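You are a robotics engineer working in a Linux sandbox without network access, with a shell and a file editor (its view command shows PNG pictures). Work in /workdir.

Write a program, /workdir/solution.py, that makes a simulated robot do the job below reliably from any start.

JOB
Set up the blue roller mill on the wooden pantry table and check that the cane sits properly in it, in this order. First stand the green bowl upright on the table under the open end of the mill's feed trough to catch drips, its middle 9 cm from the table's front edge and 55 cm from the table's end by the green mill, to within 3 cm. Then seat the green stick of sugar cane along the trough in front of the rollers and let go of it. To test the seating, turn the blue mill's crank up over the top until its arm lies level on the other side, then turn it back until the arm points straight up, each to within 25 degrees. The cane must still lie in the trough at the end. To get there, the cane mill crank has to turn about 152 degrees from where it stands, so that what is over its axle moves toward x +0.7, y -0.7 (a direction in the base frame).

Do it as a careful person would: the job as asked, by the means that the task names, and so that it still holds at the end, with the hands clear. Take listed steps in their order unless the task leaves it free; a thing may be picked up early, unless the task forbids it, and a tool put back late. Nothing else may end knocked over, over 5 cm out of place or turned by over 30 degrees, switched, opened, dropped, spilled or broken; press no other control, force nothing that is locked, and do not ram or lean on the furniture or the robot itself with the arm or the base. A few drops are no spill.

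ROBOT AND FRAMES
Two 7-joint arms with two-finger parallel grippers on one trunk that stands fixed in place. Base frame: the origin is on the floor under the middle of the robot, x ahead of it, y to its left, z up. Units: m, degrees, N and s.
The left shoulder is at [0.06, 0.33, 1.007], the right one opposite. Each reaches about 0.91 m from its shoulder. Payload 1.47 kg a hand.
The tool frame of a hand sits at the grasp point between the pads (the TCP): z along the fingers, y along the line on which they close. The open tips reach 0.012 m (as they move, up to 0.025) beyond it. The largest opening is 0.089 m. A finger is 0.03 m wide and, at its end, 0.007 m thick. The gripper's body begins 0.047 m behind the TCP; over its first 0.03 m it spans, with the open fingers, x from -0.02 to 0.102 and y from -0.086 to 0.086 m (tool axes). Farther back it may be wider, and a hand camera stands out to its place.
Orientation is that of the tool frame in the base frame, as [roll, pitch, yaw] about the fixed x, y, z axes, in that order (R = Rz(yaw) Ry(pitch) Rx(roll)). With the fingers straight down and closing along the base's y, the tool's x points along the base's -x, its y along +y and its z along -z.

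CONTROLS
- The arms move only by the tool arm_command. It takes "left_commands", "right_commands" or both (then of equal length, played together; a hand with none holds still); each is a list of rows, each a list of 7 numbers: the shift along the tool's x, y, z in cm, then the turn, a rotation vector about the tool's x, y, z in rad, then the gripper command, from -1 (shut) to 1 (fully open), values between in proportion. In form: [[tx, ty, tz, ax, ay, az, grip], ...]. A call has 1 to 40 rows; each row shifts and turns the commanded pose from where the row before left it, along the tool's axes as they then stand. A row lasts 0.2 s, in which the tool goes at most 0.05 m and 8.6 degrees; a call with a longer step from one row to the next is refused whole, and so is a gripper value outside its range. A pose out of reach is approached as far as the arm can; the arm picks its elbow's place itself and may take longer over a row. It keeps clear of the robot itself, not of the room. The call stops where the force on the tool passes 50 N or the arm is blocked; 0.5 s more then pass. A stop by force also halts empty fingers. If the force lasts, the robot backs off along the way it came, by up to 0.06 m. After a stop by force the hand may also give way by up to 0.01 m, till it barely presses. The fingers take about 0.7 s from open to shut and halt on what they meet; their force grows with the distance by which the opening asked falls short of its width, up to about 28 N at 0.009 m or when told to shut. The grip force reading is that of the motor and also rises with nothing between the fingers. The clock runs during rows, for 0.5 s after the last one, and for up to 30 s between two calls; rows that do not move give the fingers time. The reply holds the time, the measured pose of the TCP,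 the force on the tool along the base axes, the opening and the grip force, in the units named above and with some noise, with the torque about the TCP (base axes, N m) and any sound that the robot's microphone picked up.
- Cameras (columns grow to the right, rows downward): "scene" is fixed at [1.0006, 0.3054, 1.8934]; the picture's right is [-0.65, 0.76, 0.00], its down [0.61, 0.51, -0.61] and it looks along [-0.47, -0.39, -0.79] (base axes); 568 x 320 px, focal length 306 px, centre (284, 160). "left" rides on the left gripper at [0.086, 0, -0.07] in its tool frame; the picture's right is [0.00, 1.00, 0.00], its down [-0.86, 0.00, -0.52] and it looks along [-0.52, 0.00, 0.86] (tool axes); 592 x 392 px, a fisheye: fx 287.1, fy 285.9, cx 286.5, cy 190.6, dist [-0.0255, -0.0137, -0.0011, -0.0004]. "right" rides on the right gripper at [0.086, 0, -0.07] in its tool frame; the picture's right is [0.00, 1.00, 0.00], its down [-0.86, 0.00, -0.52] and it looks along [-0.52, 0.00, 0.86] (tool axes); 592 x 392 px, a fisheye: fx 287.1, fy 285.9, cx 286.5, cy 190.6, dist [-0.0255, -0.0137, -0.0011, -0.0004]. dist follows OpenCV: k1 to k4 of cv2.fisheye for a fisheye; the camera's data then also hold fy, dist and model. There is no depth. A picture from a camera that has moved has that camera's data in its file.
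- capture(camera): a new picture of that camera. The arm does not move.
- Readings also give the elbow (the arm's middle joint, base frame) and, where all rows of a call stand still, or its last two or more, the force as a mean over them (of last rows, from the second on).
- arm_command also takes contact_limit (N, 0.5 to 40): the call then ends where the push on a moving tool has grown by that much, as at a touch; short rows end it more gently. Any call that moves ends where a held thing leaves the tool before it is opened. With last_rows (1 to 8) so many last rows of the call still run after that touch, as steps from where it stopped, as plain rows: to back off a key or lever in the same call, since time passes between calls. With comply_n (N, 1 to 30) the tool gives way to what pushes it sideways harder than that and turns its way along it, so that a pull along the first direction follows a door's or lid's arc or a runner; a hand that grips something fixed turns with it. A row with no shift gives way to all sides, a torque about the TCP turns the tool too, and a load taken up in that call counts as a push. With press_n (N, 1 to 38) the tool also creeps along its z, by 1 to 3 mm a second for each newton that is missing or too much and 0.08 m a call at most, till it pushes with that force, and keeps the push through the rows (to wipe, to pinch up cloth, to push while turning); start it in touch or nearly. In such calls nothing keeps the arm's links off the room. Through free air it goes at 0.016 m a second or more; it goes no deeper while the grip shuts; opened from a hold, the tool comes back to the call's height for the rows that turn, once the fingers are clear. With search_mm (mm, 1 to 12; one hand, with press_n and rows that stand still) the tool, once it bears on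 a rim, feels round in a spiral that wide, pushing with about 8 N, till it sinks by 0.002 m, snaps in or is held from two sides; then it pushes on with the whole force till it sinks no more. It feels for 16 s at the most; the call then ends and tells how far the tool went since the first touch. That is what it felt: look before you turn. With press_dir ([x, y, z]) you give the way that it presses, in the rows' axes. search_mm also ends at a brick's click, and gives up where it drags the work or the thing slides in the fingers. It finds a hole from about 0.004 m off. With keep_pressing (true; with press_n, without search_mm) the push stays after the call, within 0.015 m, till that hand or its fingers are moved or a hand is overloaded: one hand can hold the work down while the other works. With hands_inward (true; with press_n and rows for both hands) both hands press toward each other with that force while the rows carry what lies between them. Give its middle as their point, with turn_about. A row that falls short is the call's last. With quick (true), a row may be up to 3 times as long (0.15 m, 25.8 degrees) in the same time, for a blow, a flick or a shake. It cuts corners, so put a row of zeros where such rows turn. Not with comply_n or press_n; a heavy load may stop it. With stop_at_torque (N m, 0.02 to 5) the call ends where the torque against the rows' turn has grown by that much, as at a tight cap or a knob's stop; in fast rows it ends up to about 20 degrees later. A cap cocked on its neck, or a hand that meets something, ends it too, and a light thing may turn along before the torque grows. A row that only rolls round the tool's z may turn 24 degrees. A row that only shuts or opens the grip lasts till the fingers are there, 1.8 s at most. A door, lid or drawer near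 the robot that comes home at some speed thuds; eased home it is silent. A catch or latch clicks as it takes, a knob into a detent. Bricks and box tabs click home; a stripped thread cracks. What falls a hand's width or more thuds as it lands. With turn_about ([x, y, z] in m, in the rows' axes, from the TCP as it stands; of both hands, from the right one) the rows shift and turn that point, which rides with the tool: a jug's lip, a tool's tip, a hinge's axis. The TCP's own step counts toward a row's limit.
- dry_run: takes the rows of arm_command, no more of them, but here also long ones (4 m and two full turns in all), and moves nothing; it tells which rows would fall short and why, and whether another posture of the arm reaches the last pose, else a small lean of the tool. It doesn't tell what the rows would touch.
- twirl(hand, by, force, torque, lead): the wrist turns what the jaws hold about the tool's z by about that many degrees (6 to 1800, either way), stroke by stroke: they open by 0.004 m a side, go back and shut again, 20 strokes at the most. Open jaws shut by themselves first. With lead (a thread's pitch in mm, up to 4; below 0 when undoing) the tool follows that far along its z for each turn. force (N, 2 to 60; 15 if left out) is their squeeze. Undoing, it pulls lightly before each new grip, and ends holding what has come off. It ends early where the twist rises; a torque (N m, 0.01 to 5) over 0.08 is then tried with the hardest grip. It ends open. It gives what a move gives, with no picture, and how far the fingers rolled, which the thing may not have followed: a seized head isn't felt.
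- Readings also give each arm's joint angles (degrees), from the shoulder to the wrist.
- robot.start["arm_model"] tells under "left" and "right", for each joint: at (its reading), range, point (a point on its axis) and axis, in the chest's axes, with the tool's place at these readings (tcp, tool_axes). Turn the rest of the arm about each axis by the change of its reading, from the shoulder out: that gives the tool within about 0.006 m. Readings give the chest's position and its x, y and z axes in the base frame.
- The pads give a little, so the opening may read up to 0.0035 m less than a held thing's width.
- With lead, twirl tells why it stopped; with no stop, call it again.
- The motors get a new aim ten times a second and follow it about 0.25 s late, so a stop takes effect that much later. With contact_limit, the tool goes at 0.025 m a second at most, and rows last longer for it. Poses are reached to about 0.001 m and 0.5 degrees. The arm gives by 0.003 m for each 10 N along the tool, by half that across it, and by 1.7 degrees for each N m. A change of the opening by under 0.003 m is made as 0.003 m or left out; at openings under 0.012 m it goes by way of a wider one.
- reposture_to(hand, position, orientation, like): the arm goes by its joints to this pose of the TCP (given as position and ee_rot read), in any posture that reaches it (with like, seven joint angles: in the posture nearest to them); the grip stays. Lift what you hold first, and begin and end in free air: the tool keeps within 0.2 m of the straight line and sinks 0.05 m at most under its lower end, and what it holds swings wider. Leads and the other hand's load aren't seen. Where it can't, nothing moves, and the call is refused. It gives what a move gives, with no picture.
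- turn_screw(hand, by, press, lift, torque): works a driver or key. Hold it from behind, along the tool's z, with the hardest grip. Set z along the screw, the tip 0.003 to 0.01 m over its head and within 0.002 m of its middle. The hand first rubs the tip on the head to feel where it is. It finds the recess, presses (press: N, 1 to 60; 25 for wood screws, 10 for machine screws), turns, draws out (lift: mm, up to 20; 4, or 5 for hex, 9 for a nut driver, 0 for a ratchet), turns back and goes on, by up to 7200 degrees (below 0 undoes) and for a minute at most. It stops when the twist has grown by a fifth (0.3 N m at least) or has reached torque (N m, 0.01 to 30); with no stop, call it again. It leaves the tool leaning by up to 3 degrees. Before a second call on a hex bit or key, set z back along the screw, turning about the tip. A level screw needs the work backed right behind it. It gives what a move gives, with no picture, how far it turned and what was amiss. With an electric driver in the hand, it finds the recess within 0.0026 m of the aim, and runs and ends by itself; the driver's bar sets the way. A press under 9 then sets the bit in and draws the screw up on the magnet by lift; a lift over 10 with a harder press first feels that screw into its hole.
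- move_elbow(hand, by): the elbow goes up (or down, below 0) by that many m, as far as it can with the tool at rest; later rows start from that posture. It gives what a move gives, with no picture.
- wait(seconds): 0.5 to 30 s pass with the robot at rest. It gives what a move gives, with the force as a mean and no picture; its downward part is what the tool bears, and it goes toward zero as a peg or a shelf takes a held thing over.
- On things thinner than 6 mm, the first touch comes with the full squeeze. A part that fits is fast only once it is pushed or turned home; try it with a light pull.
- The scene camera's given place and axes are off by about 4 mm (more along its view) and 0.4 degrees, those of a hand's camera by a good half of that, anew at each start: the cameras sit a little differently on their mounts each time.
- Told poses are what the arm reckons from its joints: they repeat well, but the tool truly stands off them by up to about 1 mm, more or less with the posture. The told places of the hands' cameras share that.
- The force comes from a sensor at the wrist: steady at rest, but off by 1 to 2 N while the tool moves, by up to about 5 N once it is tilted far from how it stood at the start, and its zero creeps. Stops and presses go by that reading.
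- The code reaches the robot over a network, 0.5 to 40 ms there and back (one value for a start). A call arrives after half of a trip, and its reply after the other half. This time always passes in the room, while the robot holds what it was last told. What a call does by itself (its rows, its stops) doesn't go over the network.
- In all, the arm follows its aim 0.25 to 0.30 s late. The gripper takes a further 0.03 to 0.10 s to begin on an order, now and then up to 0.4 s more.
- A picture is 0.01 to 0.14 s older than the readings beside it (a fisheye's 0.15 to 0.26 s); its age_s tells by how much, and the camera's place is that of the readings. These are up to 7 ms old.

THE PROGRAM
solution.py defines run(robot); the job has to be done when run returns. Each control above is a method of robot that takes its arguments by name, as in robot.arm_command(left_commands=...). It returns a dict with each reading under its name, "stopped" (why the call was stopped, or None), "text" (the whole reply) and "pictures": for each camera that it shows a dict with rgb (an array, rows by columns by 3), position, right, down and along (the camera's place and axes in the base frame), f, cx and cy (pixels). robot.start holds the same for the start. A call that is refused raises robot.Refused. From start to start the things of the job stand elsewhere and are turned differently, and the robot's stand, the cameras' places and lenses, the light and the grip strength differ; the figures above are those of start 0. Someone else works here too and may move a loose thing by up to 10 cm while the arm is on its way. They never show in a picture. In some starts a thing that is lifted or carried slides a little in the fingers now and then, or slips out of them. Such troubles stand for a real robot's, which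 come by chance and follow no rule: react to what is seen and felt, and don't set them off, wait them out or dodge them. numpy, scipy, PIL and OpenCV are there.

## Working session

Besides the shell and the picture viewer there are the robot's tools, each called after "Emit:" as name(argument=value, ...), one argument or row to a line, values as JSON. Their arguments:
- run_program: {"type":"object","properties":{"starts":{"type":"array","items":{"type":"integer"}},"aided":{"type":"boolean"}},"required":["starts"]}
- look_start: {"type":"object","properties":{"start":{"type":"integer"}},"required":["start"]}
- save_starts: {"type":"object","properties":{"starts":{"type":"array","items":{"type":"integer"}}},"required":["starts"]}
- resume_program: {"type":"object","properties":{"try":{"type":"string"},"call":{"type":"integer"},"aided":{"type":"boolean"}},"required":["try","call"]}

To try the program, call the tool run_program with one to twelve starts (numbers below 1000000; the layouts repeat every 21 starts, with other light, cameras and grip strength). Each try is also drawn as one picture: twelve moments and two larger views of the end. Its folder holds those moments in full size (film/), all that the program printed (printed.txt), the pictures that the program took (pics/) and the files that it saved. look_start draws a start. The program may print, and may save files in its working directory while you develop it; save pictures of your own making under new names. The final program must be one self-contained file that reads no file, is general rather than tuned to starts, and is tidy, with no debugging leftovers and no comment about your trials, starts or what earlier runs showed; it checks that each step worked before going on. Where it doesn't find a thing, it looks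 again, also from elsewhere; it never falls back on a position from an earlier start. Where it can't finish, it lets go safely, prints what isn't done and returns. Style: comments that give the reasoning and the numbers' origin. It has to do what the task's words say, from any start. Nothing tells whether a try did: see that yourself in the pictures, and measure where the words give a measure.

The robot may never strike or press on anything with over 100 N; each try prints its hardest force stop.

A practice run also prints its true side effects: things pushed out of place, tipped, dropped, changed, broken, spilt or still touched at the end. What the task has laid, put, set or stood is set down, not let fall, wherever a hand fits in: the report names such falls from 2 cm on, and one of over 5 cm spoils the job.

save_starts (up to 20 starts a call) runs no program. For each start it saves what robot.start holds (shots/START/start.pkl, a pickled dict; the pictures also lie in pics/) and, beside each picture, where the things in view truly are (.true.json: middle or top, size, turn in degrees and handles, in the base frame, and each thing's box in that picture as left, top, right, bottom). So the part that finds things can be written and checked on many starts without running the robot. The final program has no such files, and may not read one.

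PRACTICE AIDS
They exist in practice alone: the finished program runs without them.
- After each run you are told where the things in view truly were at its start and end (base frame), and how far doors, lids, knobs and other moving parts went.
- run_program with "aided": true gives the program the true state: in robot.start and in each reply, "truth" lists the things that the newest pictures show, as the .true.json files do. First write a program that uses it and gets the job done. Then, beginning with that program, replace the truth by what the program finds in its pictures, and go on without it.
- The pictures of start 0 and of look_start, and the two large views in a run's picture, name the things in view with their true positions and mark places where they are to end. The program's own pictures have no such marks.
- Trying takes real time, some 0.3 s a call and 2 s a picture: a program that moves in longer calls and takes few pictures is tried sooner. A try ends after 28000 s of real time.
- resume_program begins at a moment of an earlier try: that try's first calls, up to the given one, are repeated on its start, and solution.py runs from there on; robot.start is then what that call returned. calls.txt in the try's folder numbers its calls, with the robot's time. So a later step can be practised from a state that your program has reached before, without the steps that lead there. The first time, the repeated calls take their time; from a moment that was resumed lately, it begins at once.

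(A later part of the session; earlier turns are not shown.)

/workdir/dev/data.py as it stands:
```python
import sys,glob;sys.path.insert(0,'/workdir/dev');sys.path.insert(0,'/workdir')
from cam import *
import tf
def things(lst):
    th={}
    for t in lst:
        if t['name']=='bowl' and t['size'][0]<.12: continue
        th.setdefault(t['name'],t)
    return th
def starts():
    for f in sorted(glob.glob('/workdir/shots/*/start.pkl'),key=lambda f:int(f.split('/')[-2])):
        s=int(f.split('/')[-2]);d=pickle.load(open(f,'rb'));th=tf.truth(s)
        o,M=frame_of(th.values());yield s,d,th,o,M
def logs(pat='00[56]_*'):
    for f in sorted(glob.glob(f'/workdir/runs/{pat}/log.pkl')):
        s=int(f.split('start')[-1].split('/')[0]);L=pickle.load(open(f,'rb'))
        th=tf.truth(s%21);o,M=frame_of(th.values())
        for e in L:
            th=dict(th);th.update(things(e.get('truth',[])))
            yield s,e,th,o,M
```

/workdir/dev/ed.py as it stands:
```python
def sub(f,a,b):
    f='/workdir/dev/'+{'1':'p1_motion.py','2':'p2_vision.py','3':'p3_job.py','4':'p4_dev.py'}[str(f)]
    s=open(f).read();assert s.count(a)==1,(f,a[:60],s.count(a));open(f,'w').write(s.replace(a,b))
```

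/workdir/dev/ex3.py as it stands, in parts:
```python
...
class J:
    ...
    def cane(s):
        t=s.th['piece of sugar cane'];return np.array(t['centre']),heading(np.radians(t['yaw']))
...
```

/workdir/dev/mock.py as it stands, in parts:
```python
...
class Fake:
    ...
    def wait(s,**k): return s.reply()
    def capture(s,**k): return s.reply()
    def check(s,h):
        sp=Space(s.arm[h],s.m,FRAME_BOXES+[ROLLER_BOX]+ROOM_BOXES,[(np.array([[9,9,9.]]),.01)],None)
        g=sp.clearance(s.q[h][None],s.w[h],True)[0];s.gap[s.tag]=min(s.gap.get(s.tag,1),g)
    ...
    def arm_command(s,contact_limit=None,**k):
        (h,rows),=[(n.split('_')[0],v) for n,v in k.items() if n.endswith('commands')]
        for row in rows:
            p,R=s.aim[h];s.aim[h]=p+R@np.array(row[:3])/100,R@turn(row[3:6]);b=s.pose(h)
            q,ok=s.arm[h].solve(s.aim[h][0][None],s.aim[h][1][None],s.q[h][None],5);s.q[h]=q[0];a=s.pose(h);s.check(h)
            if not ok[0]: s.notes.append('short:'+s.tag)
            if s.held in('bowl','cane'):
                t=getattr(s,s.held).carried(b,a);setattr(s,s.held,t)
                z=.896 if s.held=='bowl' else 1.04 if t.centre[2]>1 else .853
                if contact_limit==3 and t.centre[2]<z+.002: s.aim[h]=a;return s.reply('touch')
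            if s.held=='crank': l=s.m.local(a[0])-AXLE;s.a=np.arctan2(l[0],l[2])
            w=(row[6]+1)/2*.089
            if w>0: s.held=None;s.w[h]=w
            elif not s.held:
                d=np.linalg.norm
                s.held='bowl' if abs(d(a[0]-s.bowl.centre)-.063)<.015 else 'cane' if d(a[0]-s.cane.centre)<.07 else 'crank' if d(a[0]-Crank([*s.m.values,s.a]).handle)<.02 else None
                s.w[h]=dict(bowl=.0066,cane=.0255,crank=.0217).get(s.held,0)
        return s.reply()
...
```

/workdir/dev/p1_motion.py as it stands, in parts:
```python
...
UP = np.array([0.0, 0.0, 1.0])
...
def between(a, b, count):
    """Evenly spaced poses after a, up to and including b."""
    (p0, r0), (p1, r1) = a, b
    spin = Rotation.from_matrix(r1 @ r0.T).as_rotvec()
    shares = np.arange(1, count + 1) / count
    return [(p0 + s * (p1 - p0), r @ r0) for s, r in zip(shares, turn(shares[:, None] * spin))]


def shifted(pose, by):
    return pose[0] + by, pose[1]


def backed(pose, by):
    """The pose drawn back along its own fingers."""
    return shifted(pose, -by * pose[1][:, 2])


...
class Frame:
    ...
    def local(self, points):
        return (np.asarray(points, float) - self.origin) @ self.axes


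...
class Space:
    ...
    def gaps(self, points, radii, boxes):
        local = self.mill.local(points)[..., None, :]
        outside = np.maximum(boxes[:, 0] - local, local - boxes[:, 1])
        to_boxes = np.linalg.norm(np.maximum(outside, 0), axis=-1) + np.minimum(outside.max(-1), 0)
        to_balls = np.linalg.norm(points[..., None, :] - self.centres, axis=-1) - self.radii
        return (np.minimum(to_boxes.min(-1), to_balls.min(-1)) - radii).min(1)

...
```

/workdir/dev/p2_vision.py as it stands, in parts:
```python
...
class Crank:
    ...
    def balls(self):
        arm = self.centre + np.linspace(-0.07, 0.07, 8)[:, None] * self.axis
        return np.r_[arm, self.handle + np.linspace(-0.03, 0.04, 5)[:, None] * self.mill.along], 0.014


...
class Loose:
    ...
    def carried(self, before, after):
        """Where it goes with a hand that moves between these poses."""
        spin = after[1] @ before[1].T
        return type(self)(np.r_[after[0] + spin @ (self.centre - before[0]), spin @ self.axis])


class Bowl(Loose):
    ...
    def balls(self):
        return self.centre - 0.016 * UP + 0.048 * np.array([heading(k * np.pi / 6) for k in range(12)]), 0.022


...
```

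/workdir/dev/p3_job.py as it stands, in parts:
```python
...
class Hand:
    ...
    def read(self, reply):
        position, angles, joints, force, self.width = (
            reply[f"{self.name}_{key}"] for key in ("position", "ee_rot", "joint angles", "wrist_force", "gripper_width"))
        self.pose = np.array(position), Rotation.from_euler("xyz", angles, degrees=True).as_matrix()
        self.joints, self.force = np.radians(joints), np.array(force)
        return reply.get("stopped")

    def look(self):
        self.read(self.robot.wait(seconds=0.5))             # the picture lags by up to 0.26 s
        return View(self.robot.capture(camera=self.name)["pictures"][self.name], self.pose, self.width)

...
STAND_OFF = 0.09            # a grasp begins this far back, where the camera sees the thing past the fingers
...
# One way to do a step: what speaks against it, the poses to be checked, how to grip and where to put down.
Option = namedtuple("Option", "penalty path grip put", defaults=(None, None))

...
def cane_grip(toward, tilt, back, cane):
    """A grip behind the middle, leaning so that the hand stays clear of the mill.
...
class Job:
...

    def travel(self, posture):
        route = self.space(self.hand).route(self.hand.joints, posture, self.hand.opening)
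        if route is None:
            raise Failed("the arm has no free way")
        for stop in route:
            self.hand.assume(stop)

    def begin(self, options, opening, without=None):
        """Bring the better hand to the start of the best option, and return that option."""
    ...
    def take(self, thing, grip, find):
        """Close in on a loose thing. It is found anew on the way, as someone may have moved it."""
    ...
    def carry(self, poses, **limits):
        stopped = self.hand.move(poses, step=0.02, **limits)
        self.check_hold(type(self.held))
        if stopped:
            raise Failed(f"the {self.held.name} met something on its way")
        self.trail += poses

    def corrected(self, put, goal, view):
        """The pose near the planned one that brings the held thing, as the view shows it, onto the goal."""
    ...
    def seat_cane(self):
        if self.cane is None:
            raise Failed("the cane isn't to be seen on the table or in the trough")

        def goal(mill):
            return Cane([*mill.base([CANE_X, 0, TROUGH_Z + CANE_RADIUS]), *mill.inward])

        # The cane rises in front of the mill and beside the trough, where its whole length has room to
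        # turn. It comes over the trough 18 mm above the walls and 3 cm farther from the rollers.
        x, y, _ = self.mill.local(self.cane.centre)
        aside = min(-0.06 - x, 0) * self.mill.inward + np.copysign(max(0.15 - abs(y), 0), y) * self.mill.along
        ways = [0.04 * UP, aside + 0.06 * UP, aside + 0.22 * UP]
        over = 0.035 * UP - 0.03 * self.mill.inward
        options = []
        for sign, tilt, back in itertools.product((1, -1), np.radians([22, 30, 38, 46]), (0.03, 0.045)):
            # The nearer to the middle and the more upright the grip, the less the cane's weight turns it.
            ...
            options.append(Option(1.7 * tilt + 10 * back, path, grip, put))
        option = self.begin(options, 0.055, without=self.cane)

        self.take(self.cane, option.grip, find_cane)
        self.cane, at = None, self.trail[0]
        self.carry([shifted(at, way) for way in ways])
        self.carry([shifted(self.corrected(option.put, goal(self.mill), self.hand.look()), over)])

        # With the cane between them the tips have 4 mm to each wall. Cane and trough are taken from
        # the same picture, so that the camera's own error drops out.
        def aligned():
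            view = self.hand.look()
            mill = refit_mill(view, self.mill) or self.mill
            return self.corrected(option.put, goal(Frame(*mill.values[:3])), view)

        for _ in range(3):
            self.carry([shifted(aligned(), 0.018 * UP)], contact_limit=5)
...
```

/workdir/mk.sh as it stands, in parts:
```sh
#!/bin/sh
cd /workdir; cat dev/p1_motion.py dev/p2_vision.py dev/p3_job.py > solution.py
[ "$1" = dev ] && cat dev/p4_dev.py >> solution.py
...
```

```bash
cd /workdir && awk '/^test_crank/{f=1} f' runs/009_start21/log.txt | grep -v "^ choose\|^ route" | cut -c1-110 | sed 's/ arm r / /' | head -62
```

```text
test_crank
  #51 rep r t=79.4 p [ -65   33 1244] F [ 0.1  0.4 -0.8] w 0.0307  
  #52 rep r t=81.6 p [ -49 -192 1194] F [-0.1 -0.  -1.3] w 0.0307  
  #53 t=83.4 p [ -49 -192 1194] F [-0.2 -0.1 -1.2] w 0.0549  
 begin right pen 0.63 z[ 50.  59. -64.] q[-22. -37.  20. 134.  29.  33. 106.] (2.3s)
  #54 t=87.1 p [ -10 -145 1144] F [-0.8  0.4 -0.9] w 0.0549  
  #55 t=88.9 p [ -10 -145 1144] F [-0.   0.3 -1.3] w 0.0216  
  #56 t=90.5 p [   4 -145 1165] F [-2.   1.3 -1.6] w 0.0216  
  #57 t=92.0 p [  20 -145 1184] F [-2.1  3.3 -1. ] w 0.0216  
  #58 t=93.6 p [  40 -145 1200] F [-1.9  1.8 -0.3] w 0.0216  
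  #59 t=95.1 p [  61 -145 1212] F [-2.3  3.   0.3] w 0.0216  
  #60 t=96.7 p [  62 -146 1211] F [ 0.8  0.8 -1.1] w 0.038  
  #61 t=98.8 p [  62 -146 1211] F [-0.6  0.4 -0.9] w 0.038  
  #62 t=100.4 p [  61 -146 1212] F [-1.   0.7 -1. ] w 0.0216  
  #63 t=101.9 p [  85 -146 1220] F [-1.4  0.8  0.3] w 0.0216  
  #64 t=103.5 p [ 109 -146 1225] F [-2.3  2.   1. ] w 0.0216  
  #65 t=105.0 p [ 134 -146 1225] F [-2.1  2.3  1.6] w 0.0216  
  #66 t=106.5 p [ 158 -146 1222] F [-0.9  3.2  1.6] w 0.0216  
  #67 t=108.1 p [ 159 -146 1222] F [ 0.2  0.8 -1. ] w 0.0377  
  #68 t=110.4 p [ 159 -147 1222] F [-1.1  0.2 -1.9] w 0.038  
  #69 t=112.2 p [ 159 -147 1221] F [-1.3  0.1 -1.5] w 0.0216  
  #70 t=113.7 p [ 183 -147 1213] F [-2.4 -1.3 -1.3] w 0.0216  
  #71 t=115.2 p [ 204 -147 1202] F [-0.1  0.6  0.3] w 0.0216  
  #72 t=116.8 p [ 224 -147 1188] F [0.4 1.6 1.8] w 0.0216  
  #73 t=118.3 p [ 242 -147 1169] F [1.2 1.1 1.1] w 0.0216  
  #74 t=119.9 p [ 241 -147 1169] F [-0.2  0.5 -1.1] w 0.0377  
  #75 t=122.5 p [ 241 -146 1168] F [-1.1  0.5 -1.8] w 0.0377  
  #76 t=124.2 p [ 242 -147 1169] F [-2.6  0.2 -1.6] w 0.0216  
  #77 t=126.0 p [ 255 -147 1148] F [0.4 1.2 0. ] w 0.0216  
  #78 t=127.5 p [ 266 -147 1125] F [1.  1.7 0.5] w 0.0216  
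  #79 t=129.1 p [ 273 -147 1101] F [2.1 1.6 0.7] w 0.0216  
  #80 t=130.6 p [ 275 -147 1076] F [3.2 3.2 0. ] w 0.0216  
  #81 t=132.9 p [ 275 -147 1076] F [-0.   0.3 -1.1] w 0.0377  
  #82 t=133.7 p [ 275 -147 1076] F [-0.   0.3 -1.2] w 0.0377  
  #83 t=135.2 p [ 275 -147 1076] F [ 0.2 -0.1 -1.2] w 0.0216  
  #84 t=136.7 p [ 274 -146 1096] F [ 0.8  2.7 -2.6] w 0.0216  
  #85 t=138.0 p [ 269 -147 1115] F [-3.5 -0.  -3.4] w 0.0216  
  #86 t=139.3 p [ 263 -147 1134] F [-2.3  1.4 -4. ] w 0.0216  
  #87 t=140.7 p [ 254 -146 1151] F [-1.7  0.4 -3.3] w 0.0216  
  #88 t=142.2 p [ 254 -147 1152] F [-1.1  0.7 -1.5] w 0.0377  
  #89 t=144.1 p [ 254 -147 1152] F [ 0.1  0.4 -1.2] w 0.0377  
  #90 t=145.9 p [ 254 -147 1152] F [ 0.3  1.  -1.2] w 0.0216  
  #91 t=147.2 p [ 243 -147 1167] F [ 0.7  0.4 -3.1] w 0.0216  
  #92 t=148.6 p [ 230 -147 1182] F [-1.1 -2.1 -4.4] w 0.0216  
  #93 t=149.9 p [ 215 -147 1195] F [-0.8 -1.4 -4.6] w 0.0216  
  #94 t=151.2 p [ 199 -147 1205] F [ 0.  -1.7 -3.9] w 0.0216  
  #95 t=152.8 p [ 198 -146 1206] F [-0.6  0.4 -1.5] w 0.0377  
  #96 t=154.7 p [ 198 -146 1206] F [-0.1  0.4 -0.5] w 0.038  
  #97 t=156.2 p [ 198 -146 1206] F [ 0.9  0.8 -0.6] w 0.0216  
  #98 t=157.6 p [ 181 -147 1214] F [ 0.6  0.4 -2.4] w 0.0216  
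  #99 t=158.9 p [ 162 -146 1220] F [ 1.4 -0.4 -2.7] w 0.0216  
  #100 t=160.2 p [ 143 -146 1224] F [ 0.7 -1.4 -2.7] w 0.0216  
  #101 t=161.6 p [ 124 -147 1225] F [ 0.7 -1.6 -2.8] w 0.0216  
  #102 t=163.1 p [ 123 -146 1225] F [-0.1 -0.  -1.4] w 0.0377  
  #103 t=164.6 p [ 123 -146 1225] F [-0.2  0.2 -1.2] w 0.0497  
  #104 t=165.9 p [  84 -187 1267] F [-0.5  0.4 -1.7] w 0.0497  
measure_crank
  #105 rep r t=168.4 p [ -33 -118 1336] F [-0.7  0.4 -2.1] w 0.0497  
  #106 rep r t=170.7 p [-104    4 1202] F [-2.6  0.6 -2.1] w 0.0497  
  #107 t=172.4 p [-104    4 1202] F [-2.8  0.4 -2. ] w 0.0889  
 begin right pen 2.00 z[ 99. -12.  -9.] q[ 48.  21.  -4.  85. -82.  95.  52.] (1.3s)
  #109 pic13 right t=173.4 B[-109    0  868]t0 C[   8    1 1040]y0h31 K-0.4
```

```bash
cd /workdir && grep -v "^ choose\|^ route" runs/009_start27/log.txt | cut -c1-200 | grep -n -B7 -A3 "FAILED" | sed -n 56,110p; grep -h -B1 "^ take" runs/00[789]*/log.txt | grep arm | cut -c1-90; grep -h -A5 "^ take" runs/00[89]*/log.txt | grep " w 0.00" | cut -c1-80 | head -40
```

```text
102:FAILED the bowl isn't in the hand
103-  #93 arm r t=153.6 p [-58 141 900] F [-0.2  0.1 -0.1] w 0.0229  
104-  #94 arm r t=156.9 p [-80 135 956] F [ 0.1  0.1 -0.4] w 0.0229  
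105-survey
--
112-stand_bowl
113-  #100 rep r t=171.1 p [-94 131 984] F [-0.3  0.1 -0.3] w 0.0887  
114-  #101 arm r t=173.0 p [-94 131 984] F [-0.1  0.3 -0.3] w 0.04  
115- begin right pen 0.00 z[ 36.  10. -93.] q[ 29.  46.   1.  52. -20.  72. -26.] (3.8s)
116-  #103 pic22 right t=174.0 B[  4 157 868]t0 C[-137  219  853]y-90h31 K-62.0
117-  #104 arm r t=176.2 p [-80 135 956] F [-0.1 -0.  -0.2] w 0.04  
118-  #106 pic23 right t=177.3 B[ 37 204 868]t0 C[-137  219  853]y-90h31 K-62.0
119:FAILED the bowl isn't where it was
120-  #107 arm r t=180.7 p [-102  129 1013] F [-0.1  0.1 -0.4] w 0.04  
121-survey
122-  #108 rep r t=183.2 p [-145    9 1200] F [-0.1  0.4  0. ] w 0.04  
--
132-  #116 pic25 right t=195.5 B[ 37 204 868]t0 C[-137  219  853]y-90h31 K-62.0
133-  #117 arm r t=197.7 p [-66 177 945] F [ 0.2  0.5 -0.8] w 0.04  
134-  #119 pic26 right t=198.7 B[ 37 204 868]t0 C[-137  219  853]y-90h31 K-62.0
135-  #120 arm r t=200.5 p [-54 180 929] F [-0.1 -0.  -0.6] w 0.04  
136-  #122 pic27 right t=201.5 B[ 37 204 868]t0 C[-137  219  853]y-90h31 K-62.0
137-  #123 arm r t=204.2 p [-27 187 900] F [ 0.3  0.3 -0.3] w 0.04  
138-  #124 arm r t=206.3 p [-27 187 899] F [ 0.   0.  -0.6] w 0.0029  
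139:FAILED the bowl isn't in the hand
140-  #125 arm r t=207.9 p [-28 187 900] F [ 0.1  0.2 -0.6] w 0.0229  
141-  #126 arm r t=210.8 p [-67 177 944] F [-0.   0.4 -1. ] w 0.0229  
142-survey
--
153-  #135 pic29 right t=227.5 B[ 47 207 868]t0 C[-137  219  853]y-90h31 K-62.0
154-  #136 arm r t=229.5 p [-57 179 945] F [-0.4  0.5 -0.7] w 0.0397  
155-  #138 pic30 right t=230.5 B[ 47 207 868]t0 C[-137  219  853]y-90h31 K-62.0
156-  #139 arm r t=232.3 p [-44 183 930] F [-0.1  0.3 -0.6] w 0.0397  
157-  #141 pic31 right t=233.3 B[ 47 207 868]t0 C[-137  219  853]y-90h31 K-62.0
158-  #142 arm r t=235.8 p [-18 190 900] F [ 0.   0.  -0.6] w 0.0397  
159-  #143 arm r t=238.5 p [-18 190 900] F [ 0.2  0.2 -0.9] w 0.0029  
160:FAILED the bowl isn't in the hand
161-  #144 arm r t=240.8 p [-18 190 901] F [ 0.4  0.2 -0.3] w 0.0229  
162-  #145 arm r t=243.8 p [-57 180 946] F [ 0.1 -0.1 -0.7] w 0.0229  
163-survey
--
174-  #154 pic33 right t=259.7 B[ 56 209 868]t0 C[-137  219  853]y-90h31 K-62.0
175-  #155 arm r t=261.9 p [-56 180 936] F [-0.   0.6 -0.3] w 0.04  
176-  #157 pic34 right t=262.9 B[ 56 209 868]t0 C[-137  219  853]y-90h31 K-62.0
177-  #158 arm r t=264.7 p [-41 183 924] F [-0.1  0.2 -0.6] w 0.04  
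178-  #160 pic35 right t=265.7 B[ 56 209 868]t0 C[-137  219  853]y-90h31 K-62.0
179-  #161 arm r t=268.1 p [-11 191 899] F [ 0.2  0.4 -0.8] w 0.04  
180-  #162 arm r t=269.9 p [-11 191 899] F [ 0.1  0.3 -0.6] w 0.0029  
181:FAILED the bowl isn't in the hand
182-  #163 arm r t=271.4 p [-11 191 900] F [0.5 0.6 0.9] w 0.0232  
183-  #164 arm r t=274.4 p [-57 179 936] F [ 0.4  0.4 -0.7] w 0.0229  
184-survey
--
195-  #173 pic37 right t=290.3 B[ 68 212 868]t0 C[-137  219  853]y-90h31 K-62.0
196-  #174 arm r t=292.4 p [-42 183 936] F [-0.1  0.3 -0.6] w 0.0397  
  #16 arm r t=26.5 p [-83 127 901] F [-0.1 -0.   0.2] w 0.0059  
  #62 arm r t=88.7 p [-137  177  872] F [-0.   0.3  0.7] w 0.0255  ['stops so far: 1']
  #16 arm r t=28.9 p [-83 126 901] F [ 0.1 -0.1  0.2] w 0.0056  
  #36 arm r t=55.4 p [-136  177  872] F [-0.1 -0.4  0.2] w 0.0255  
  #28 arm r t=47.4 p [ 17 244 901] F [ 0.4 -1.1  0.1] w 0.0064  
  #48 arm r t=76.0 p [-141  166  872] F [-0.6 -0.2  0.3] w 0.0255  
  #16 arm r t=30.6 p [-48 196 900] F [ 0.1 -0.7  0.3] w 0.0065  
  #36 arm r t=60.2 p [-136  165  872] F [-0.1  1.   0.4] w 0.0255  
  #17 arm l t=34.8 p [-24 234 899] F [-0.8  0.2  0.5] w 0.0066  
  #37 arm r t=64.6 p [-139  178  872] F [ 0.4 -0.9 -0.1] w 0.0257  
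  #16 arm r t=27.9 p [-82 128 901] F [-0.1 -0.1 -0.1] w 0.006  
  #36 arm r t=54.2 p [-134  180  872] F [ 0.6  0.6 -0.7] w 0.0255  
  #17 arm r t=27.7 p [-40 178 900] F [1.3 1.1 2.9] w 0.0073  
  #38 arm r t=59.8 p [-44 178 902] F [-0.1  0.6  3. ] w 0.0075  
  #58 arm r t=87.9 p [-140  178  872] F [-1.  -0.  -0.1] w 0.0255  
  #28 arm r t=48.5 p [-52 142 900] F [ 1.3  2.1 -1. ] w 0.0059  
  #48 arm r t=75.7 p [-141  168  871] F [-0.   0.1  0.2] w 0.0257  
  #17 arm r t=26.5 p [-21 185 901] F [0.1 0.3 0. ] w 0.006  
  #36 arm r t=52.5 p [-135  163  871] F [-0.1  0.5 -0.1] w 0.0255  
  #17 arm r t=25.5 p [ -4 177 901] F [ 1.5 -0.1  1.7] w 0.0077  
  #36 arm r t=51.2 p [-138  169  872] F [0.2 0.8 0.2] w 0.0256  
  #17 arm r t=29.9 p [-83 126 929] F [-0.1  0.1 -2.5] w 0.0056  
  #18 arm r t=32.2 p [-175   -9  930] F [ 0.1 -0.4 -1.7] w 0.0056  
  #19 arm r t=34.6 p [-175   -9  900] F [ 0.  -0.3 -2.1] w 0.0056 stopped in row
  #29 arm r t=49.2 p [-80 244 930] F [ 0.4 -0.2 -1.9] w 0.0064  
  #30 arm r t=52.7 p [-178    1  930] F [ 0.1 -0.4 -1.9] w 0.0064  
  #31 arm r t=55.2 p [-178    1  900] F [-0.3 -0.3 -2. ] w 0.0064 stopped in row
  #17 arm r t=31.9 p [-72 197 929] F [ 0.1 -0.1 -1.4] w 0.0065  
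  #18 arm r t=34.9 p [-169   -8  929] F [ 0.1 -0.7 -2.1] w 0.0065  
  #19 arm r t=37.5 p [-169   -8  900] F [-0.1 -0.8 -1.7] w 0.0065 stopped in row
  #18 arm l t=36.5 p [-91 234 930] F [-0.6 -0.2 -1.3] w 0.0066  
  #19 arm l t=39.6 p [-174   -7  930] F [-0.8  0.4 -1.1] w 0.0066  
  #20 arm l t=42.0 p [-174   -7  903] F [-0.7 -0.   0.2] w 0.0066 stopped in row
  #17 arm r t=28.8 p [-82 128 930] F [ 0.  -0.1 -2. ] w 0.006  
  #18 arm r t=31.1 p [-173    3  930] F [-0.5 -0.4 -1.9] w 0.006  
  #19 arm r t=33.6 p [-172    3  900] F [-0.6 -0.7 -2. ] w 0.006 stopped in row 
  #18 arm r t=28.4 p [-40 178 900] F [1.4 1.  2.9] w 0.0073  
  #19 arm r t=29.5 p [-40 178 900] F [0.7 1.3 2.2] w 0.0073 stopped in row 3 (ri
  #39 arm r t=61.7 p [-76 178 931] F [-0.6  0.8 -1.2] w 0.0075  
  #40 arm r t=64.5 p [-174   -6  931] F [-0.2  1.5 -0.9] w 0.0075  
  #41 arm r t=67.0 p [-173   -6  902] F [-0.1  1.4 -1.1] w 0.0075 stopped in row
  #29 arm r t=49.8 p [-85 143 931] F [ 1.3  1.9 -3.6] w 0.0059  
  #30 arm r t=52.2 p [-176   -1  930] F [ 0.8  2.5 -4.1] w 0.0059  
  #31 arm r t=54.7 p [-177   -1  901] F [ 1.   2.  -3.7] w 0.0059 stopped in row
  #18 arm r t=28.0 p [-76 185 932] F [ 0.2  0.2 -2.1] w 0.006  
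  #19 arm r t=30.8 p [-168   -3  931] F [ 0.3  0.  -1.7] w 0.006  
  #20 arm r t=33.4 p [-169   -3  901] F [ 0.1  0.4 -1.8] w 0.006 stopped in row 
  #18 arm r t=27.3 p [-83 178 930] F [ 0.1  0.3 -2.2] w 0.0077  
  #19 arm r t=30.0 p [-176   -4  930] F [-0.2  0.1 -1.8] w 0.0077  
  #20 arm r t=32.5 p [-176   -4  902] F [-0.2  0.3 -2.2] w 0.0077 stopped in row
```

```bash
cd /workdir && cat > solution.py <<'E'
import numpy as np
def run(robot):
    def show(t,r): print(t,r['right_gripper_width'],r['right_finger_force'],r['right_wrist_force'],r['right_moment'],[x['centre']+[x.get('tilt')] for x in r.get('truth',[]) if x['name']=='bowl'][:1],r.get('stopped'))
    show('start',robot.start)
    show('wait',robot.wait(seconds=1))
    show('lift',robot.arm_command(right_commands=[[0,0,-1,0,0,0,-1]]*3+[[0]*6+[-1]]*3))
    robot.capture(camera='right')
    show('down',robot.arm_command(right_commands=[[0,0,1,0,0,0,-1]]*3+[[0]*6+[-1]]*3))
    show('open',robot.arm_command(right_commands=[[0]*6+[-.3]]*4+[[0,0,-2,0,0,0,-.3]]*4))
    show('empty',robot.arm_command(right_commands=[[0]*6+[-1]]*4))
    show('empty',robot.wait(seconds=1))
    robot.capture(camera='right')
E
python3 - <<'E'
import json
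for s in (21,27,6):
    for t in json.load(open(f'/workdir/shots/{s}/pics/000_scene.true.json'))['things']:
        if t['name']=='bowl': print(s,t)
E
```

```text
21 {'name': 'bowl', 'centre': [0.78, -0.084, 0.868], 'size': [0.13, 0.124, 0.056], 'yaw': 138.0, 'tilt': 0, 'foot_top_z': [0.84, 0.896], 'box': [245, 232, 284, 270]}
27 {'name': 'bowl', 'centre': [0.81, -0.089, 0.868], 'size': [0.13, 0.124, 0.056], 'yaw': -118.0, 'tilt': 0, 'foot_top_z': [0.84, 0.896], 'box': [226, 234, 266, 272]}
6 {'name': 'bowl', 'centre': [0.81, -0.089, 0.868], 'size': [0.13, 0.124, 0.056], 'yaw': -118.0, 'tilt': 0, 'foot_top_z': [0.84, 0.896], 'box': [236, 235, 279, 275]}
```

Emit:
resume_program(
  try="009_start27",
  call=16,
  aided=true,
)

```text
start 27: the program ran to its end; ended at 34 s after 8 calls; force stops 0; side effects: none; picture: runs/010_start27/film.png
truly, at the start (base frame, m): bowl middle [0.81, -0.089, 0.868], turned -118.0 degrees; pantry table top [0.556, -0.457, 0.84], turned -45.0 degrees; piece of sugar cane middle [0.752, 0.054, 0.853], turned -135.0 degrees; cane mill trough top [0.694, -0.198, 1.027], turned -45.0 degrees; cane mill crank middle [0.627, -0.299, 1.128], turned to 118.0 degrees (shut 0.0, open 360.0)
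truly, at the end (base frame, m): bowl middle [0.809, -0.089, 0.868], turned -119.0 degrees; pantry table top [0.556, -0.457, 0.84], turned -45.0 degrees; piece of sugar cane middle [0.752, 0.054, 0.853], turned -135.0 degrees; cane mill trough top [0.694, -0.198, 1.027], turned -45.0 degrees; cane mill crank middle [0.627, -0.299, 1.128], turned to 118.0 degrees (shut 0.0, open 360.0); lower cane roller middle [0.782, -0.287, 1.006], turned to 118.0 degrees (shut 0.0, open 360.0); bar glass middle [0.782, -0.287, 0.887], turned -45.0 degrees; upper cane roller middle [0.782, -0.287, 1.074], turned to -118.0 degrees (shut 0.0, open 360.0); corn mill crank middle [1.04, -0.135, 0.971], turned to 0.0 degrees (shut 0.0, open 360.0); bowl middle [1.033, 0.028, 0.868], turned -45.0 degrees; beaker with dried maize middle [0.956, 0.189, 0.875], turned -15.0 degrees; walnut middle [0.461, -0.28, 0.856], turned -48.0 degrees; wooden nut dish middle [0.45, -0.308, 0.856], turned -45.0 degrees; walnut middle [0.457, -0.325, 0.857], turned -56.0 degrees; walnut middle [0.421, -0.323, 0.857], turned -44.0 degrees
truly, parts that move: cane mill crank turns from 0 (shut) to 360 (open) degrees: 118 at the start, 118 to 118 on the way, 118 at the end; upper cane roller turns from 0 (shut) to 360 (open) degrees: -118 at the start, -118 to -118 on the way, -118 at the end; lower cane roller turns from 0 (shut) to 360 (open) degrees: 118 at the start, 118 to 118 on the way, 118 at the end; corn mill crank turns from 0 (shut) to 360 (open) degrees: 0 at the start, 0 to 0 on the way, 0 at the end
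start 0.0029 25.2 [-0.2, 0.2, -0.2] [-0.01, 0.09, -0.02] [[0.809, -0.089, 0.869, 2]] None
wait 0.0029 25.2 [-0.2, 0.3, -0.2] [-0.01, 0.1, -0.02] [[0.809, -0.089, 0.869, 2]] None
lift 0.0029 25.2 [0.2, -0.3, -2.0] [0.11, 0.14, 0.01] [[0.799, -0.083, 0.897, 2]] None
down 0.0029 25.1 [0.1, 0.0, -2.1] [0.06, 0.11, 0.0] [[0.809, -0.089, 0.869, 3]] None
open 0.0307 0.0 [0.5, 0.0, 0.2] [0.01, 0.06, -0.01] [[0.809, -0.089, 0.868, 0]] None
empty 0.0 23.2 [0.2, 0.0, -0.1] [0.0, 0.03, -0.01] [[0.809, -0.089, 0.868, 0]] None
empty 0.0 23.2 [0.3, 0.0, -0.1] [0.0, 0.04, -0.01] [[0.809, -0.089, 0.868, 0]] None
```

```bash
cd /workdir && python3 - <<'E'
import sys;sys.path.insert(0,'dev')
from ed import sub
sub(3,"""# The openings that the pads read on each thing: its width less their give, with 3 to 4 mm either way.
HOLDING = {Bowl: (0.003, 0.014),""","""# The openings that the pads read on each thing: its width less their give, with 3 to 4 mm either way.
# The bowl's 3 mm wall reads up to 8 mm where it curves under the pads; empty fingers read 0.
HOLDING = {Bowl: (0.001, 0.014),""")
sub(1,"""            good &= (gap > 0) & (np.abs(after - q).max(1) < 0.7)        # a larger jump is a singular pose
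""","""            good &= (gap > 0) & (np.abs(after - q).max(1) < 0.7)        # a larger jump is a singular pose
            good &= after[:, 3] > 0.7           # the arm is at full stretch at 0.4; this leaves 7 mm of reach
""")
sub(1,"3 * np.maximum(0.8 - bend.min(1), 0)","5 * np.maximum(0.95 - bend.min(1), 0)")
E
for d in runs/00[89]_start*; do echo $d; grep -E -A0 "^ corrected|^ lower|^ seat_cane| pic.*h3[2-9]| pic.*h[4-9]" $d/log.txt | cut -c1-110; done | head -80
sed -i "s/^    def check(s,h):/    def check(s,h):\n        s.gap['bend']=min(s.gap.get('bend',9),s.q[h][3] if s.tag[:3] in('sta','sea','tes') else 9)/" dev/mock.py
sed -i "s/z=.896 if s.held=='bowl'/z=.896 if s.held=='bowl'/; s/if contact_limit==3 and t.centre\[2\]<z+.002/if contact_limit==3 and (a[0][2]<.902 if s.held=='bowl' else t.centre[2]<z+.002)/; s/^            if w>0: s.held=None;s.w\[h\]=w/            if w>0:\n                if s.held=='bowl': s.bowl=Bowl([*(a[0]+.063*unit((s.bowl.centre-a[0])*[1,1,0]))[:2],.896,*UP])\n                s.held=None;s.w[h]=w/" dev/mock.py
export OMP_NUM_THREADS=1 OPENBLAS_NUM_THREADS=1; (python3 dev/mock.py 'range(0,10)' > /tmp/m1 & python3 dev/mock.py 'range(10,21)' > /tmp/m2; wait); cat /tmp/m1 /tmp/m2 | sed 's/ B.*Done//; s/sur:r0.0 //'
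```

```text
runs/008_start0
 lower -0.6 (0.0s)
--
 corrected seen=True [-135  221 1075]ax[   0 -100   -2] shift[-2.6  1.5 -2.5] turn 0.0 (0.3s)
--
 corrected seen=True [ -26   -2 1075]ax[-100    0   -5] shift[ 2.8  1.2 -2.3] turn 0.0 (0.3s)
--
 corrected seen=True [   8   -3 1057]ax[-100    0   -5] shift[ 3.7  1.1 -2. ] turn 0.0 (0.1s)
--
 lower 2.9 (0.0s)
--
 seat_cane [  11   -3 1042]ax[100   0   0] (6.0s)
runs/008_start10
 lower -0.4 (0.0s)
--
 corrected seen=True [-141  219 1076]ax[  -1 -100   -5] shift[-0.7 -0.8 -2.8] turn 0.0 (0.3s)
--
 corrected seen=True [ -31   -1 1074]ax[-100    1   -2] shift[ 3.8  0.3 -2.2] turn 0.0 (0.2s)
--
 corrected seen=True [   0   -1 1057]ax[-100    1   -7] shift[ 8.3  0.3 -0.7] turn 0.6 (0.2s)
--
 lower 2.8 (0.0s)
--
 seat_cane [   8   -1 1042]ax[100  -1   0] (6.0s)
runs/008_start2
 lower -1.0 (0.0s)
--
 corrected seen=True [-135  218 1070]ax[   1 -100   -3] shift[0.4 1.5 2.9] turn 0.0 (0.3s)
--
 corrected seen=True [ -19    0 1074]ax[-100    0   -4] shift[-1.6  1.3  4.3] turn 0.0 (0.2s)
--
 corrected seen=True [   6   -1 1058]ax[-100    0   -9] shift[1.6 0.9 6.7] turn 1.9 (0.1s)
--
 lower -5.1 (0.0s)
--
 seat_cane [  14   -1 1037]ax[100   0   0] (5.4s)
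runs/008_start20
 lower 2.5 (0.0s)
--
 corrected seen=True [-142  220 1075]ax[  -1 -100   -2] shift[-1.  -1.8 -2.2] turn 0.0 (0.3s)
--
 corrected seen=True [ -28   -2 1076]ax[-100    0    0] shift[ 1.5  2.4 -3.5] turn 0.0 (0.1s)
--
  #46 pic11 right t=77.3 B[-108   -5  868]t0 C[   6   -1 1054]y0h32 K-62.0
 corrected seen=True [   4    2 1057]ax[-100    0   -2] shift[ 3.3  1.7 -2.8] turn 0.0 (0.2s)
--
 lower 4.7 (0.0s)
--
 seat_cane [   6    2 1043]ax[100   0   0] (5.5s)
runs/009_start21
 lower -0.2 (0.0s)
--
 corrected seen=True [-132  224 1072]ax[   1 -100    0] shift[-1.3  2.2  1. ] turn 0.0 (0.2s)
--
 corrected seen=True [ -24    4 1078]ax[-100    0   -4] shift[ 1.1 -2.  -0.1] turn 0.0 (0.1s)
--
 corrected seen=True [   8   -2 1059]ax[-100    1   -3] shift[ 2.3 -1.2  1.1] turn 0.0 (0.1s)
--
 lower 0.3 (0.0s)
--
 seat_cane [   9    0 1042]ax[100  -1   0] (5.4s)
runs/009_start22
 lower -0.6 (0.0s)
--
 lower 1.3 (0.0s)
--
 corrected seen=True [-142  219 1069]ax[  -2 -100   -3] shift[ 0.1 -1.8  3.3] turn 0.0 (0.2s)
--
  #64 pic14 right t=97.4 B[-107   -6  868]t0 C[ -22   -5 1076]y-1h33 K-62.0
 corrected seen=True [ -23   -4 1075]ax[-100    2   -4] shift[1.2 2.7 2.4] turn 0.0 (0.1s)
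--
  #67 pic15 right t=100.9 B[-107   -6  868]t0 C[  10   -1 1058]y-1h32 K-62.0
 corrected seen=True [  10    0 1056]ax[-100    2   -2] shift[0.8 2.7 3. ] turn 0.0 (0.3s)
--
 lower -2.3 (0.0s)
--
 seat_cane [  10    0 1040]ax[100  -1   0] (5.8s)
runs/009_start27
runs/009_start29
 lower 0.4 (0.0s)
0 sta:r0.0[36 10] c4.0 sea:r1.2[ 0 50] c3.7 tes:r0.6[65 59] mea:r2.0 gap {'ben': 883, 'sur': 101, 'sta': 22, 'sea': 17, 'tes': 42, 'mea': 111} 7s
1 sta:l0.6[51 14] c4.4 sea:r1.2[ 0 50] c3.6 tes:r0.6[65 59] mea:r2.0 gap {'ben': 841, 'sur': 89, 'sta': 40, 'sea': 12, 'tes': 38, 'mea': 104} 6s
2 sta:r0.0[32 19] c3.3 sea:r1.1[ 0 37] c3.5 tes:r0.5[69 50] mea:r2.0 gap {'ben': 999, 'sur': 92, 'sta': 33, 'sea': 24, 'tes': 40, 'mea': 110} 6s
3 sta:r0.0[36 10] c3.4 sea:r1.1[ 0 37] c3.5 tes:r0.5[69 50] mea:r2.0 gap {'ben': 1096, 'sur': 92, 'sta': 33, 'sea': 24, 'tes': 40, 'mea': 110} 7s
4 sta:r0.0[36 10] c3.4 sea:r1.1[ 0 37] c3.5 tes:r0.5[69 50] mea:r2.0 gap {'ben': 946, 'sur': 92, 'sta': 36, 'sea': 24, 'tes': 40, 'mea': 110} 7s
5 sta:r0.0[37  0] c3.2 sea:r1.1[ 0 37] c3.5 tes:r0.4[73 41] mea:r2.0 gap {'ben': 1070, 'sur': 91, 'sta': 36, 'sea': 20, 'tes': 28, 'mea': 111} 8s
6 sta:r0.0[36 10] c3.9 sea:r1.2[ 0 50] c3.7 tes:r0.6[65 59] short:test_c mea:r2.0 gap {'ben': 886, 'sur': 101, 'sta': 29, 'sea': 17, 'tes': 38, 'mea': 110} 6s
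7 sta:r0.0[37  0] c3.2 sea:r1.1[ 0 37] c4.1 tes:r0.5[80 50] mea:r2.0 gap {'ben': 939, 'sur': 99, 'sta': 22, 'sea': 23, 'tes': 30, 'mea': 111} 7s
8 sta:r0.0[36 10] c3.3 sea:r1.2[ 0 50] tes:r0.4[73 41] mea:r0.9 gap {'ben': 1171, 'sur': 129, 'sta': 32, 'sea': 17, 'tes': 32, 'mea': 121} 6s
9 sta:r0.0[32 19] c3.3 sea:r1.1[ 0 37] c3.5 tes:r0.5[69 50] mea:r2.0 gap {'ben': 1105, 'sur': 92, 'sta': 31, 'sea': 21, 'tes': 40, 'mea': 110} 7s
10 sta:r0.0[36 10] c3.1 sea:r1.1[ 0 37] c3.4 tes:r0.4[56 41] mea:r0.8 gap {'ben': 967, 'sur': 119, 'sta': 38, 'sea': 18, 'tes': 34, 'mea': 103} 6s
11 sta:r0.0[32 19] c3.3 sea:r1.1[ 0 37] c3.5 tes:r0.5[69 50] mea:r2.0 gap {'ben': 873, 'sur': 92, 'sta': 37, 'sea': 24, 'tes': 40, 'mea': 110} 7s
12 sta:r0.0[32 19] c3.3 sea:r1.1[ 0 37] c3.5 tes:r0.5[69 50] mea:r2.0 gap {'ben': 1097, 'sur': 92, 'sta': 30, 'sea': 24, 'tes': 40, 'mea': 110} 7s
13 sta:r0.0[36 10] c2.7 sea:r1.1[ 0 37] c4.0 tes:r0.7[59 67] mea:r0.8 gap {'ben': 1478, 'sur': 178, 'sta': 36, 'sea': 28, 'tes': 28, 'mea': 105} 8s
14 sta:r0.0[37  0] c2.9 sea:r1.1[ 0 37] c3.8 tes:r0.6[32 59] mea:r0.0 gap {'ben': 1461, 'sur': 142, 'sta': 35, 'sea': 21, 'tes': 57, 'mea': 120} 7s
15 sta:r0.0[36 10] c3.1 sea:r1.1[ 0 37] c3.4 tes:r0.4[73 41] mea:r0.9 gap {'ben': 1169, 'sur': 132, 'sta': 37, 'sea': 28, 'tes': 34, 'mea': 132} 7s
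16 sta:r0.0[36 10] c3.4 sea:r1.1[ 0 37] c3.5 tes:r0.5[69 50] mea:r2.0 gap {'ben': 1096, 'sur': 92, 'sta': 34, 'sea': 24, 'tes': 40, 'mea': 110} 7s
17 sta:r0.0[32 19] c3.5 sea:r1.1[ 0 37] tes:r0.5[69 50] mea:r2.0 gap {'ben': 978, 'sur': 98, 'sta': 33, 'sea': 29, 'tes': 39, 'mea': 111} 7s
18 sta:r0.0[37  0] c3.3 sea:r1.1[ 0 37] c3.5 tes:r0.5[69 50] mea:r2.0 gap {'ben': 1104, 'sur': 92, 'sta': 28, 'sea': 21, 'tes': 40, 'mea': 110} 7s
19 sta:r0.0[ 36 -10] c3.0 sea:r1.1[ 0 37] c3.4 tes:r0.4[73 41] mea:r0.9 gap {'ben': 1168, 'sur': 129, 'sta': 23, 'sea': 25, 'tes': 35, 'mea': 132} 8s
20 sta:l1.8[68 39] c4.3 sea:r1.2[ 0 50] c3.9 tes:r0.6[50 59] mea:r2.0 gap {'ben': 885, 'sur': 90, 'sta': 36, 'sea': 14, 'tes': 32, 'mea': 111} 5s
```

```bash
cd /workdir && python3 - <<'E'
import sys;sys.path.insert(0,'dev')
from ed import sub
s=open('dev/p3_job.py').read()
a=s.index("        # The cane rises in front of the mill and beside");b=s.index("        # With the cane between them the tips have 4 mm")
s=s[:a]+'''        # The cane is carried low to the trough's side and turned there, as far as the arm allows, so that it
        # isn't held high near the table's edge. It comes over the trough 18 mm above the walls and 3 cm
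        # farther from the rollers.
        over = 0.035 * UP - 0.03 * self.mill.inward
        beside = np.copysign(0.13, self.mill.local(self.cane.centre)[1]) * self.mill.along + over - 0.18 * UP
        options = []
        for sign, tilt, back, share in itertools.product((1, -1), np.radians([22, 30, 38, 46]), (0.03, 0.045), (1, 2, 3, 4)):
            grip = partial(cane_grip, sign * self.cane.axis, tilt, back)
            at, put = grip(self.cane), cane_grip(self.mill.inward, tilt, back, goal(self.mill))
            low = shifted(at, 0.04 * UP)
            turned = between(low, shifted(put, beside), 4)[share - 1]
            high = shifted(turned, 0.18 * UP)
            way = [low] + between(low, turned, 6) + between(turned, high, 4) + between(high, shifted(put, over), 6)
            if self.has_room(self.cane, at, way):
                # The nearer to the middle and the more upright the grip, the less the cane's weight turns it.
                path = [backed(at, STAND_OFF), backed(at, 0.04), at, *way, put, backed(shifted(put, 0.025 * UP), 0.06)]
                options.append(Option(1.7 * tilt + 10 * back - 0.4 * share, path, grip, put, [turned, high]))
        option = self.begin(options, 0.055, without=self.cane)

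        self.take(self.cane, option.grip, find_cane)
        self.cane = None
        self.carry([shifted(self.trail[0], 0.04 * UP), *option.way])
        self.carry([shifted(self.corrected(option.put, goal(self.mill), self.hand.look()), over)])

'''+s[b:]
open('dev/p3_job.py','w').write(s)
sub(3,'''namedtuple("Option", "penalty path grip put", defaults=(None, None))''','''namedtuple("Option", "penalty path grip put way", defaults=(None, None, None))''')
sub(3,'''    def travel(self, posture):''','''    def has_room(self, thing, grip, way):
        """Whether a thing that is gripped at this pose passes everything by 5 mm on this way."""
        space = self.space(self.hand, without=thing)
        centres = np.array([thing.carried(grip, pose).balls()[0] for pose in way])
        return space.gaps(centres, thing.balls()[1], space.boxes).min() > 0.005

    def travel(self, posture):''')
E
export OMP_NUM_THREADS=1 OPENBLAS_NUM_THREADS=1; (python3 dev/mock.py 'range(0,10)' > /tmp/m1 & python3 dev/mock.py 'range(10,21)' > /tmp/m2; wait); cat /tmp/m1 /tmp/m2 | sed 's/ B.*Done//; s/sur:r0.0 //'
```

```text
0 sta:r0.0[36 10] c3.1 c5.4 sea:r0.4[ 0 50] c4.0 tes:r0.6[50 59] mea:r2.0 gap {'ben': 883, 'sur': 84, 'sta': 22, 'sea': 17, 'tes': 28, 'mea': 111} 7s
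1 sta:l0.6[51 14] c3.2 c5.2 sea:r0.4[ 0 50] c4.1 tes:r0.6[50 59] mea:r2.0 gap {'ben': 841, 'sur': 80, 'sta': 40, 'sea': 17, 'tes': 47, 'mea': 111} 6s
2 sta:r0.0[32 19] c2.5 c4.7 sea:r0.3[ 0 37] c3.6 tes:r0.5[69 50] mea:r2.0 gap {'ben': 999, 'sur': 82, 'sta': 33, 'sea': 22, 'tes': 62, 'mea': 111} 7s
3 sta:r0.0[36 10] c2.5 c4.7 sea:r0.3[ 0 37] c3.6 tes:r0.5[69 50] mea:r2.0 gap {'ben': 1114, 'sur': 82, 'sta': 33, 'sea': 22, 'tes': 62, 'mea': 111} 7s
4 sta:r0.0[36 10] c2.5 c4.7 sea:r0.3[ 0 37] c3.6 tes:r0.5[53 50] mea:r2.0 gap {'ben': 946, 'sur': 82, 'sta': 36, 'sea': 22, 'tes': 41, 'mea': 111} 8s
5 sta:r0.0[37  0] c1.9 c4.6 sea:r-0.5[ 0 37] c3.5 tes:r0.4[73 41] mea:r2.0 gap {'ben': 1111, 'sur': 83, 'sta': 36, 'sea': 21, 'tes': 52, 'mea': 111} 9s
6 sta:r0.0[36 10] c2.9 c5.3 sea:r0.4[ 0 50] c4.0 tes:r0.6[50 59] mea:r2.0 gap {'ben': 886, 'sur': 84, 'sta': 29, 'sea': 17, 'tes': 29, 'mea': 111} 7s
7 sta:r0.0[37  0] c2.6 sea:r-0.0[ 0 50] c3.8 tes:r0.5[69 50] mea:r2.0 gap {'ben': 980, 'sur': 87, 'sta': 22, 'sea': 17, 'tes': 31, 'mea': 108} 7s
8 sta:r0.0[36 10] c2.0 c5.0 sea:r-0.5[ 0 37] c3.5 tes:r0.4[56 41] mea:r0.9 gap {'ben': 965, 'sur': 130, 'sta': 32, 'sea': 19, 'tes': 34, 'mea': 106} 8s
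9 sta:r0.0[32 19] c2.5 c4.7 sea:r0.3[ 0 37] c3.6 tes:r0.5[69 50] mea:r2.0 gap {'ben': 1125, 'sur': 82, 'sta': 31, 'sea': 22, 'tes': 62, 'mea': 111} 8s
10 sta:r0.0[36 10] c2.0 c5.1 sea:r-0.5[ 0 37] c3.5 tes:r0.4[56 41] mea:r0.9 gap {'ben': 968, 'sur': 130, 'sta': 38, 'sea': 18, 'tes': 33, 'mea': 122} 7s
11 sta:r0.0[32 19] c2.5 c4.7 sea:r0.3[ 0 37] c3.6 tes:r0.5[69 50] mea:r2.0 gap {'ben': 873, 'sur': 82, 'sta': 37, 'sea': 22, 'tes': 62, 'mea': 111} 7s
12 sta:r0.0[32 19] c2.5 c4.6 sea:r0.3[ 0 37] c3.6 tes:r0.5[69 50] mea:r2.0 gap {'ben': 1125, 'sur': 82, 'sta': 30, 'sea': 22, 'tes': 62, 'mea': 111} 8s
13 sta:r0.0[36 10] c1.3 sea:r-0.5[ 0 37] c4.1 tes:r0.6[50 59] mea:r0.8 gap {'ben': 1056, 'sur': 182, 'sta': 36, 'sea': 22, 'tes': 40, 'mea': 121} 8s
14 sta:r0.0[37  0] c1.8 sea:r-0.5[ 0 37] c3.6 tes:r0.7[29 67] mea:r0.0 gap {'ben': 1506, 'sur': 137, 'sta': 35, 'sea': 27, 'tes': 35, 'mea': 108} 8s
15 sta:r0.0[36 10] c1.9 c5.1 sea:r-0.5[ 0 37] c3.6 tes:r0.4[73 41] mea:r0.9 gap {'ben': 1172, 'sur': 128, 'sta': 37, 'sea': 22, 'tes': 30, 'mea': 90} 7s
16 sta:r0.0[36 10] c2.5 c4.7 sea:r0.3[ 0 37] c3.6 tes:r0.5[69 50] mea:r2.0 gap {'ben': 1119, 'sur': 82, 'sta': 34, 'sea': 22, 'tes': 62, 'mea': 111} 8s
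17 sta:r0.0[32 19] c2.7 c4.7 sea:r-0.0[ 0 50] c3.4 tes:r0.5[69 50] mea:r2.0 gap {'ben': 978, 'sur': 97, 'sta': 33, 'sea': 17, 'tes': 37, 'mea': 111} 7s
18 sta:r0.0[37  0] c2.5 c4.7 sea:r0.3[ 0 37] c3.6 tes:r0.5[53 50] mea:r2.0 gap {'ben': 1081, 'sur': 82, 'sta': 28, 'sea': 22, 'tes': 41, 'mea': 111} 8s
19 sta:r0.0[ 36 -10] c1.9 c5.1 sea:r-0.5[ 0 37] c3.5 tes:r0.4[73 41] mea:r0.9 gap {'ben': 1170, 'sur': 129, 'sta': 23, 'sea': 20, 'tes': 33, 'mea': 113} 9s
20 sta:l1.8[68 39] c3.3 c5.1 sea:r0.4[ 0 50] c4.0 tes:r0.6[32 59] mea:r2.0 gap {'ben': 885, 'sur': 93, 'sta': 36, 'sea': 14, 'tes': 31, 'mea': 111} 6s
```

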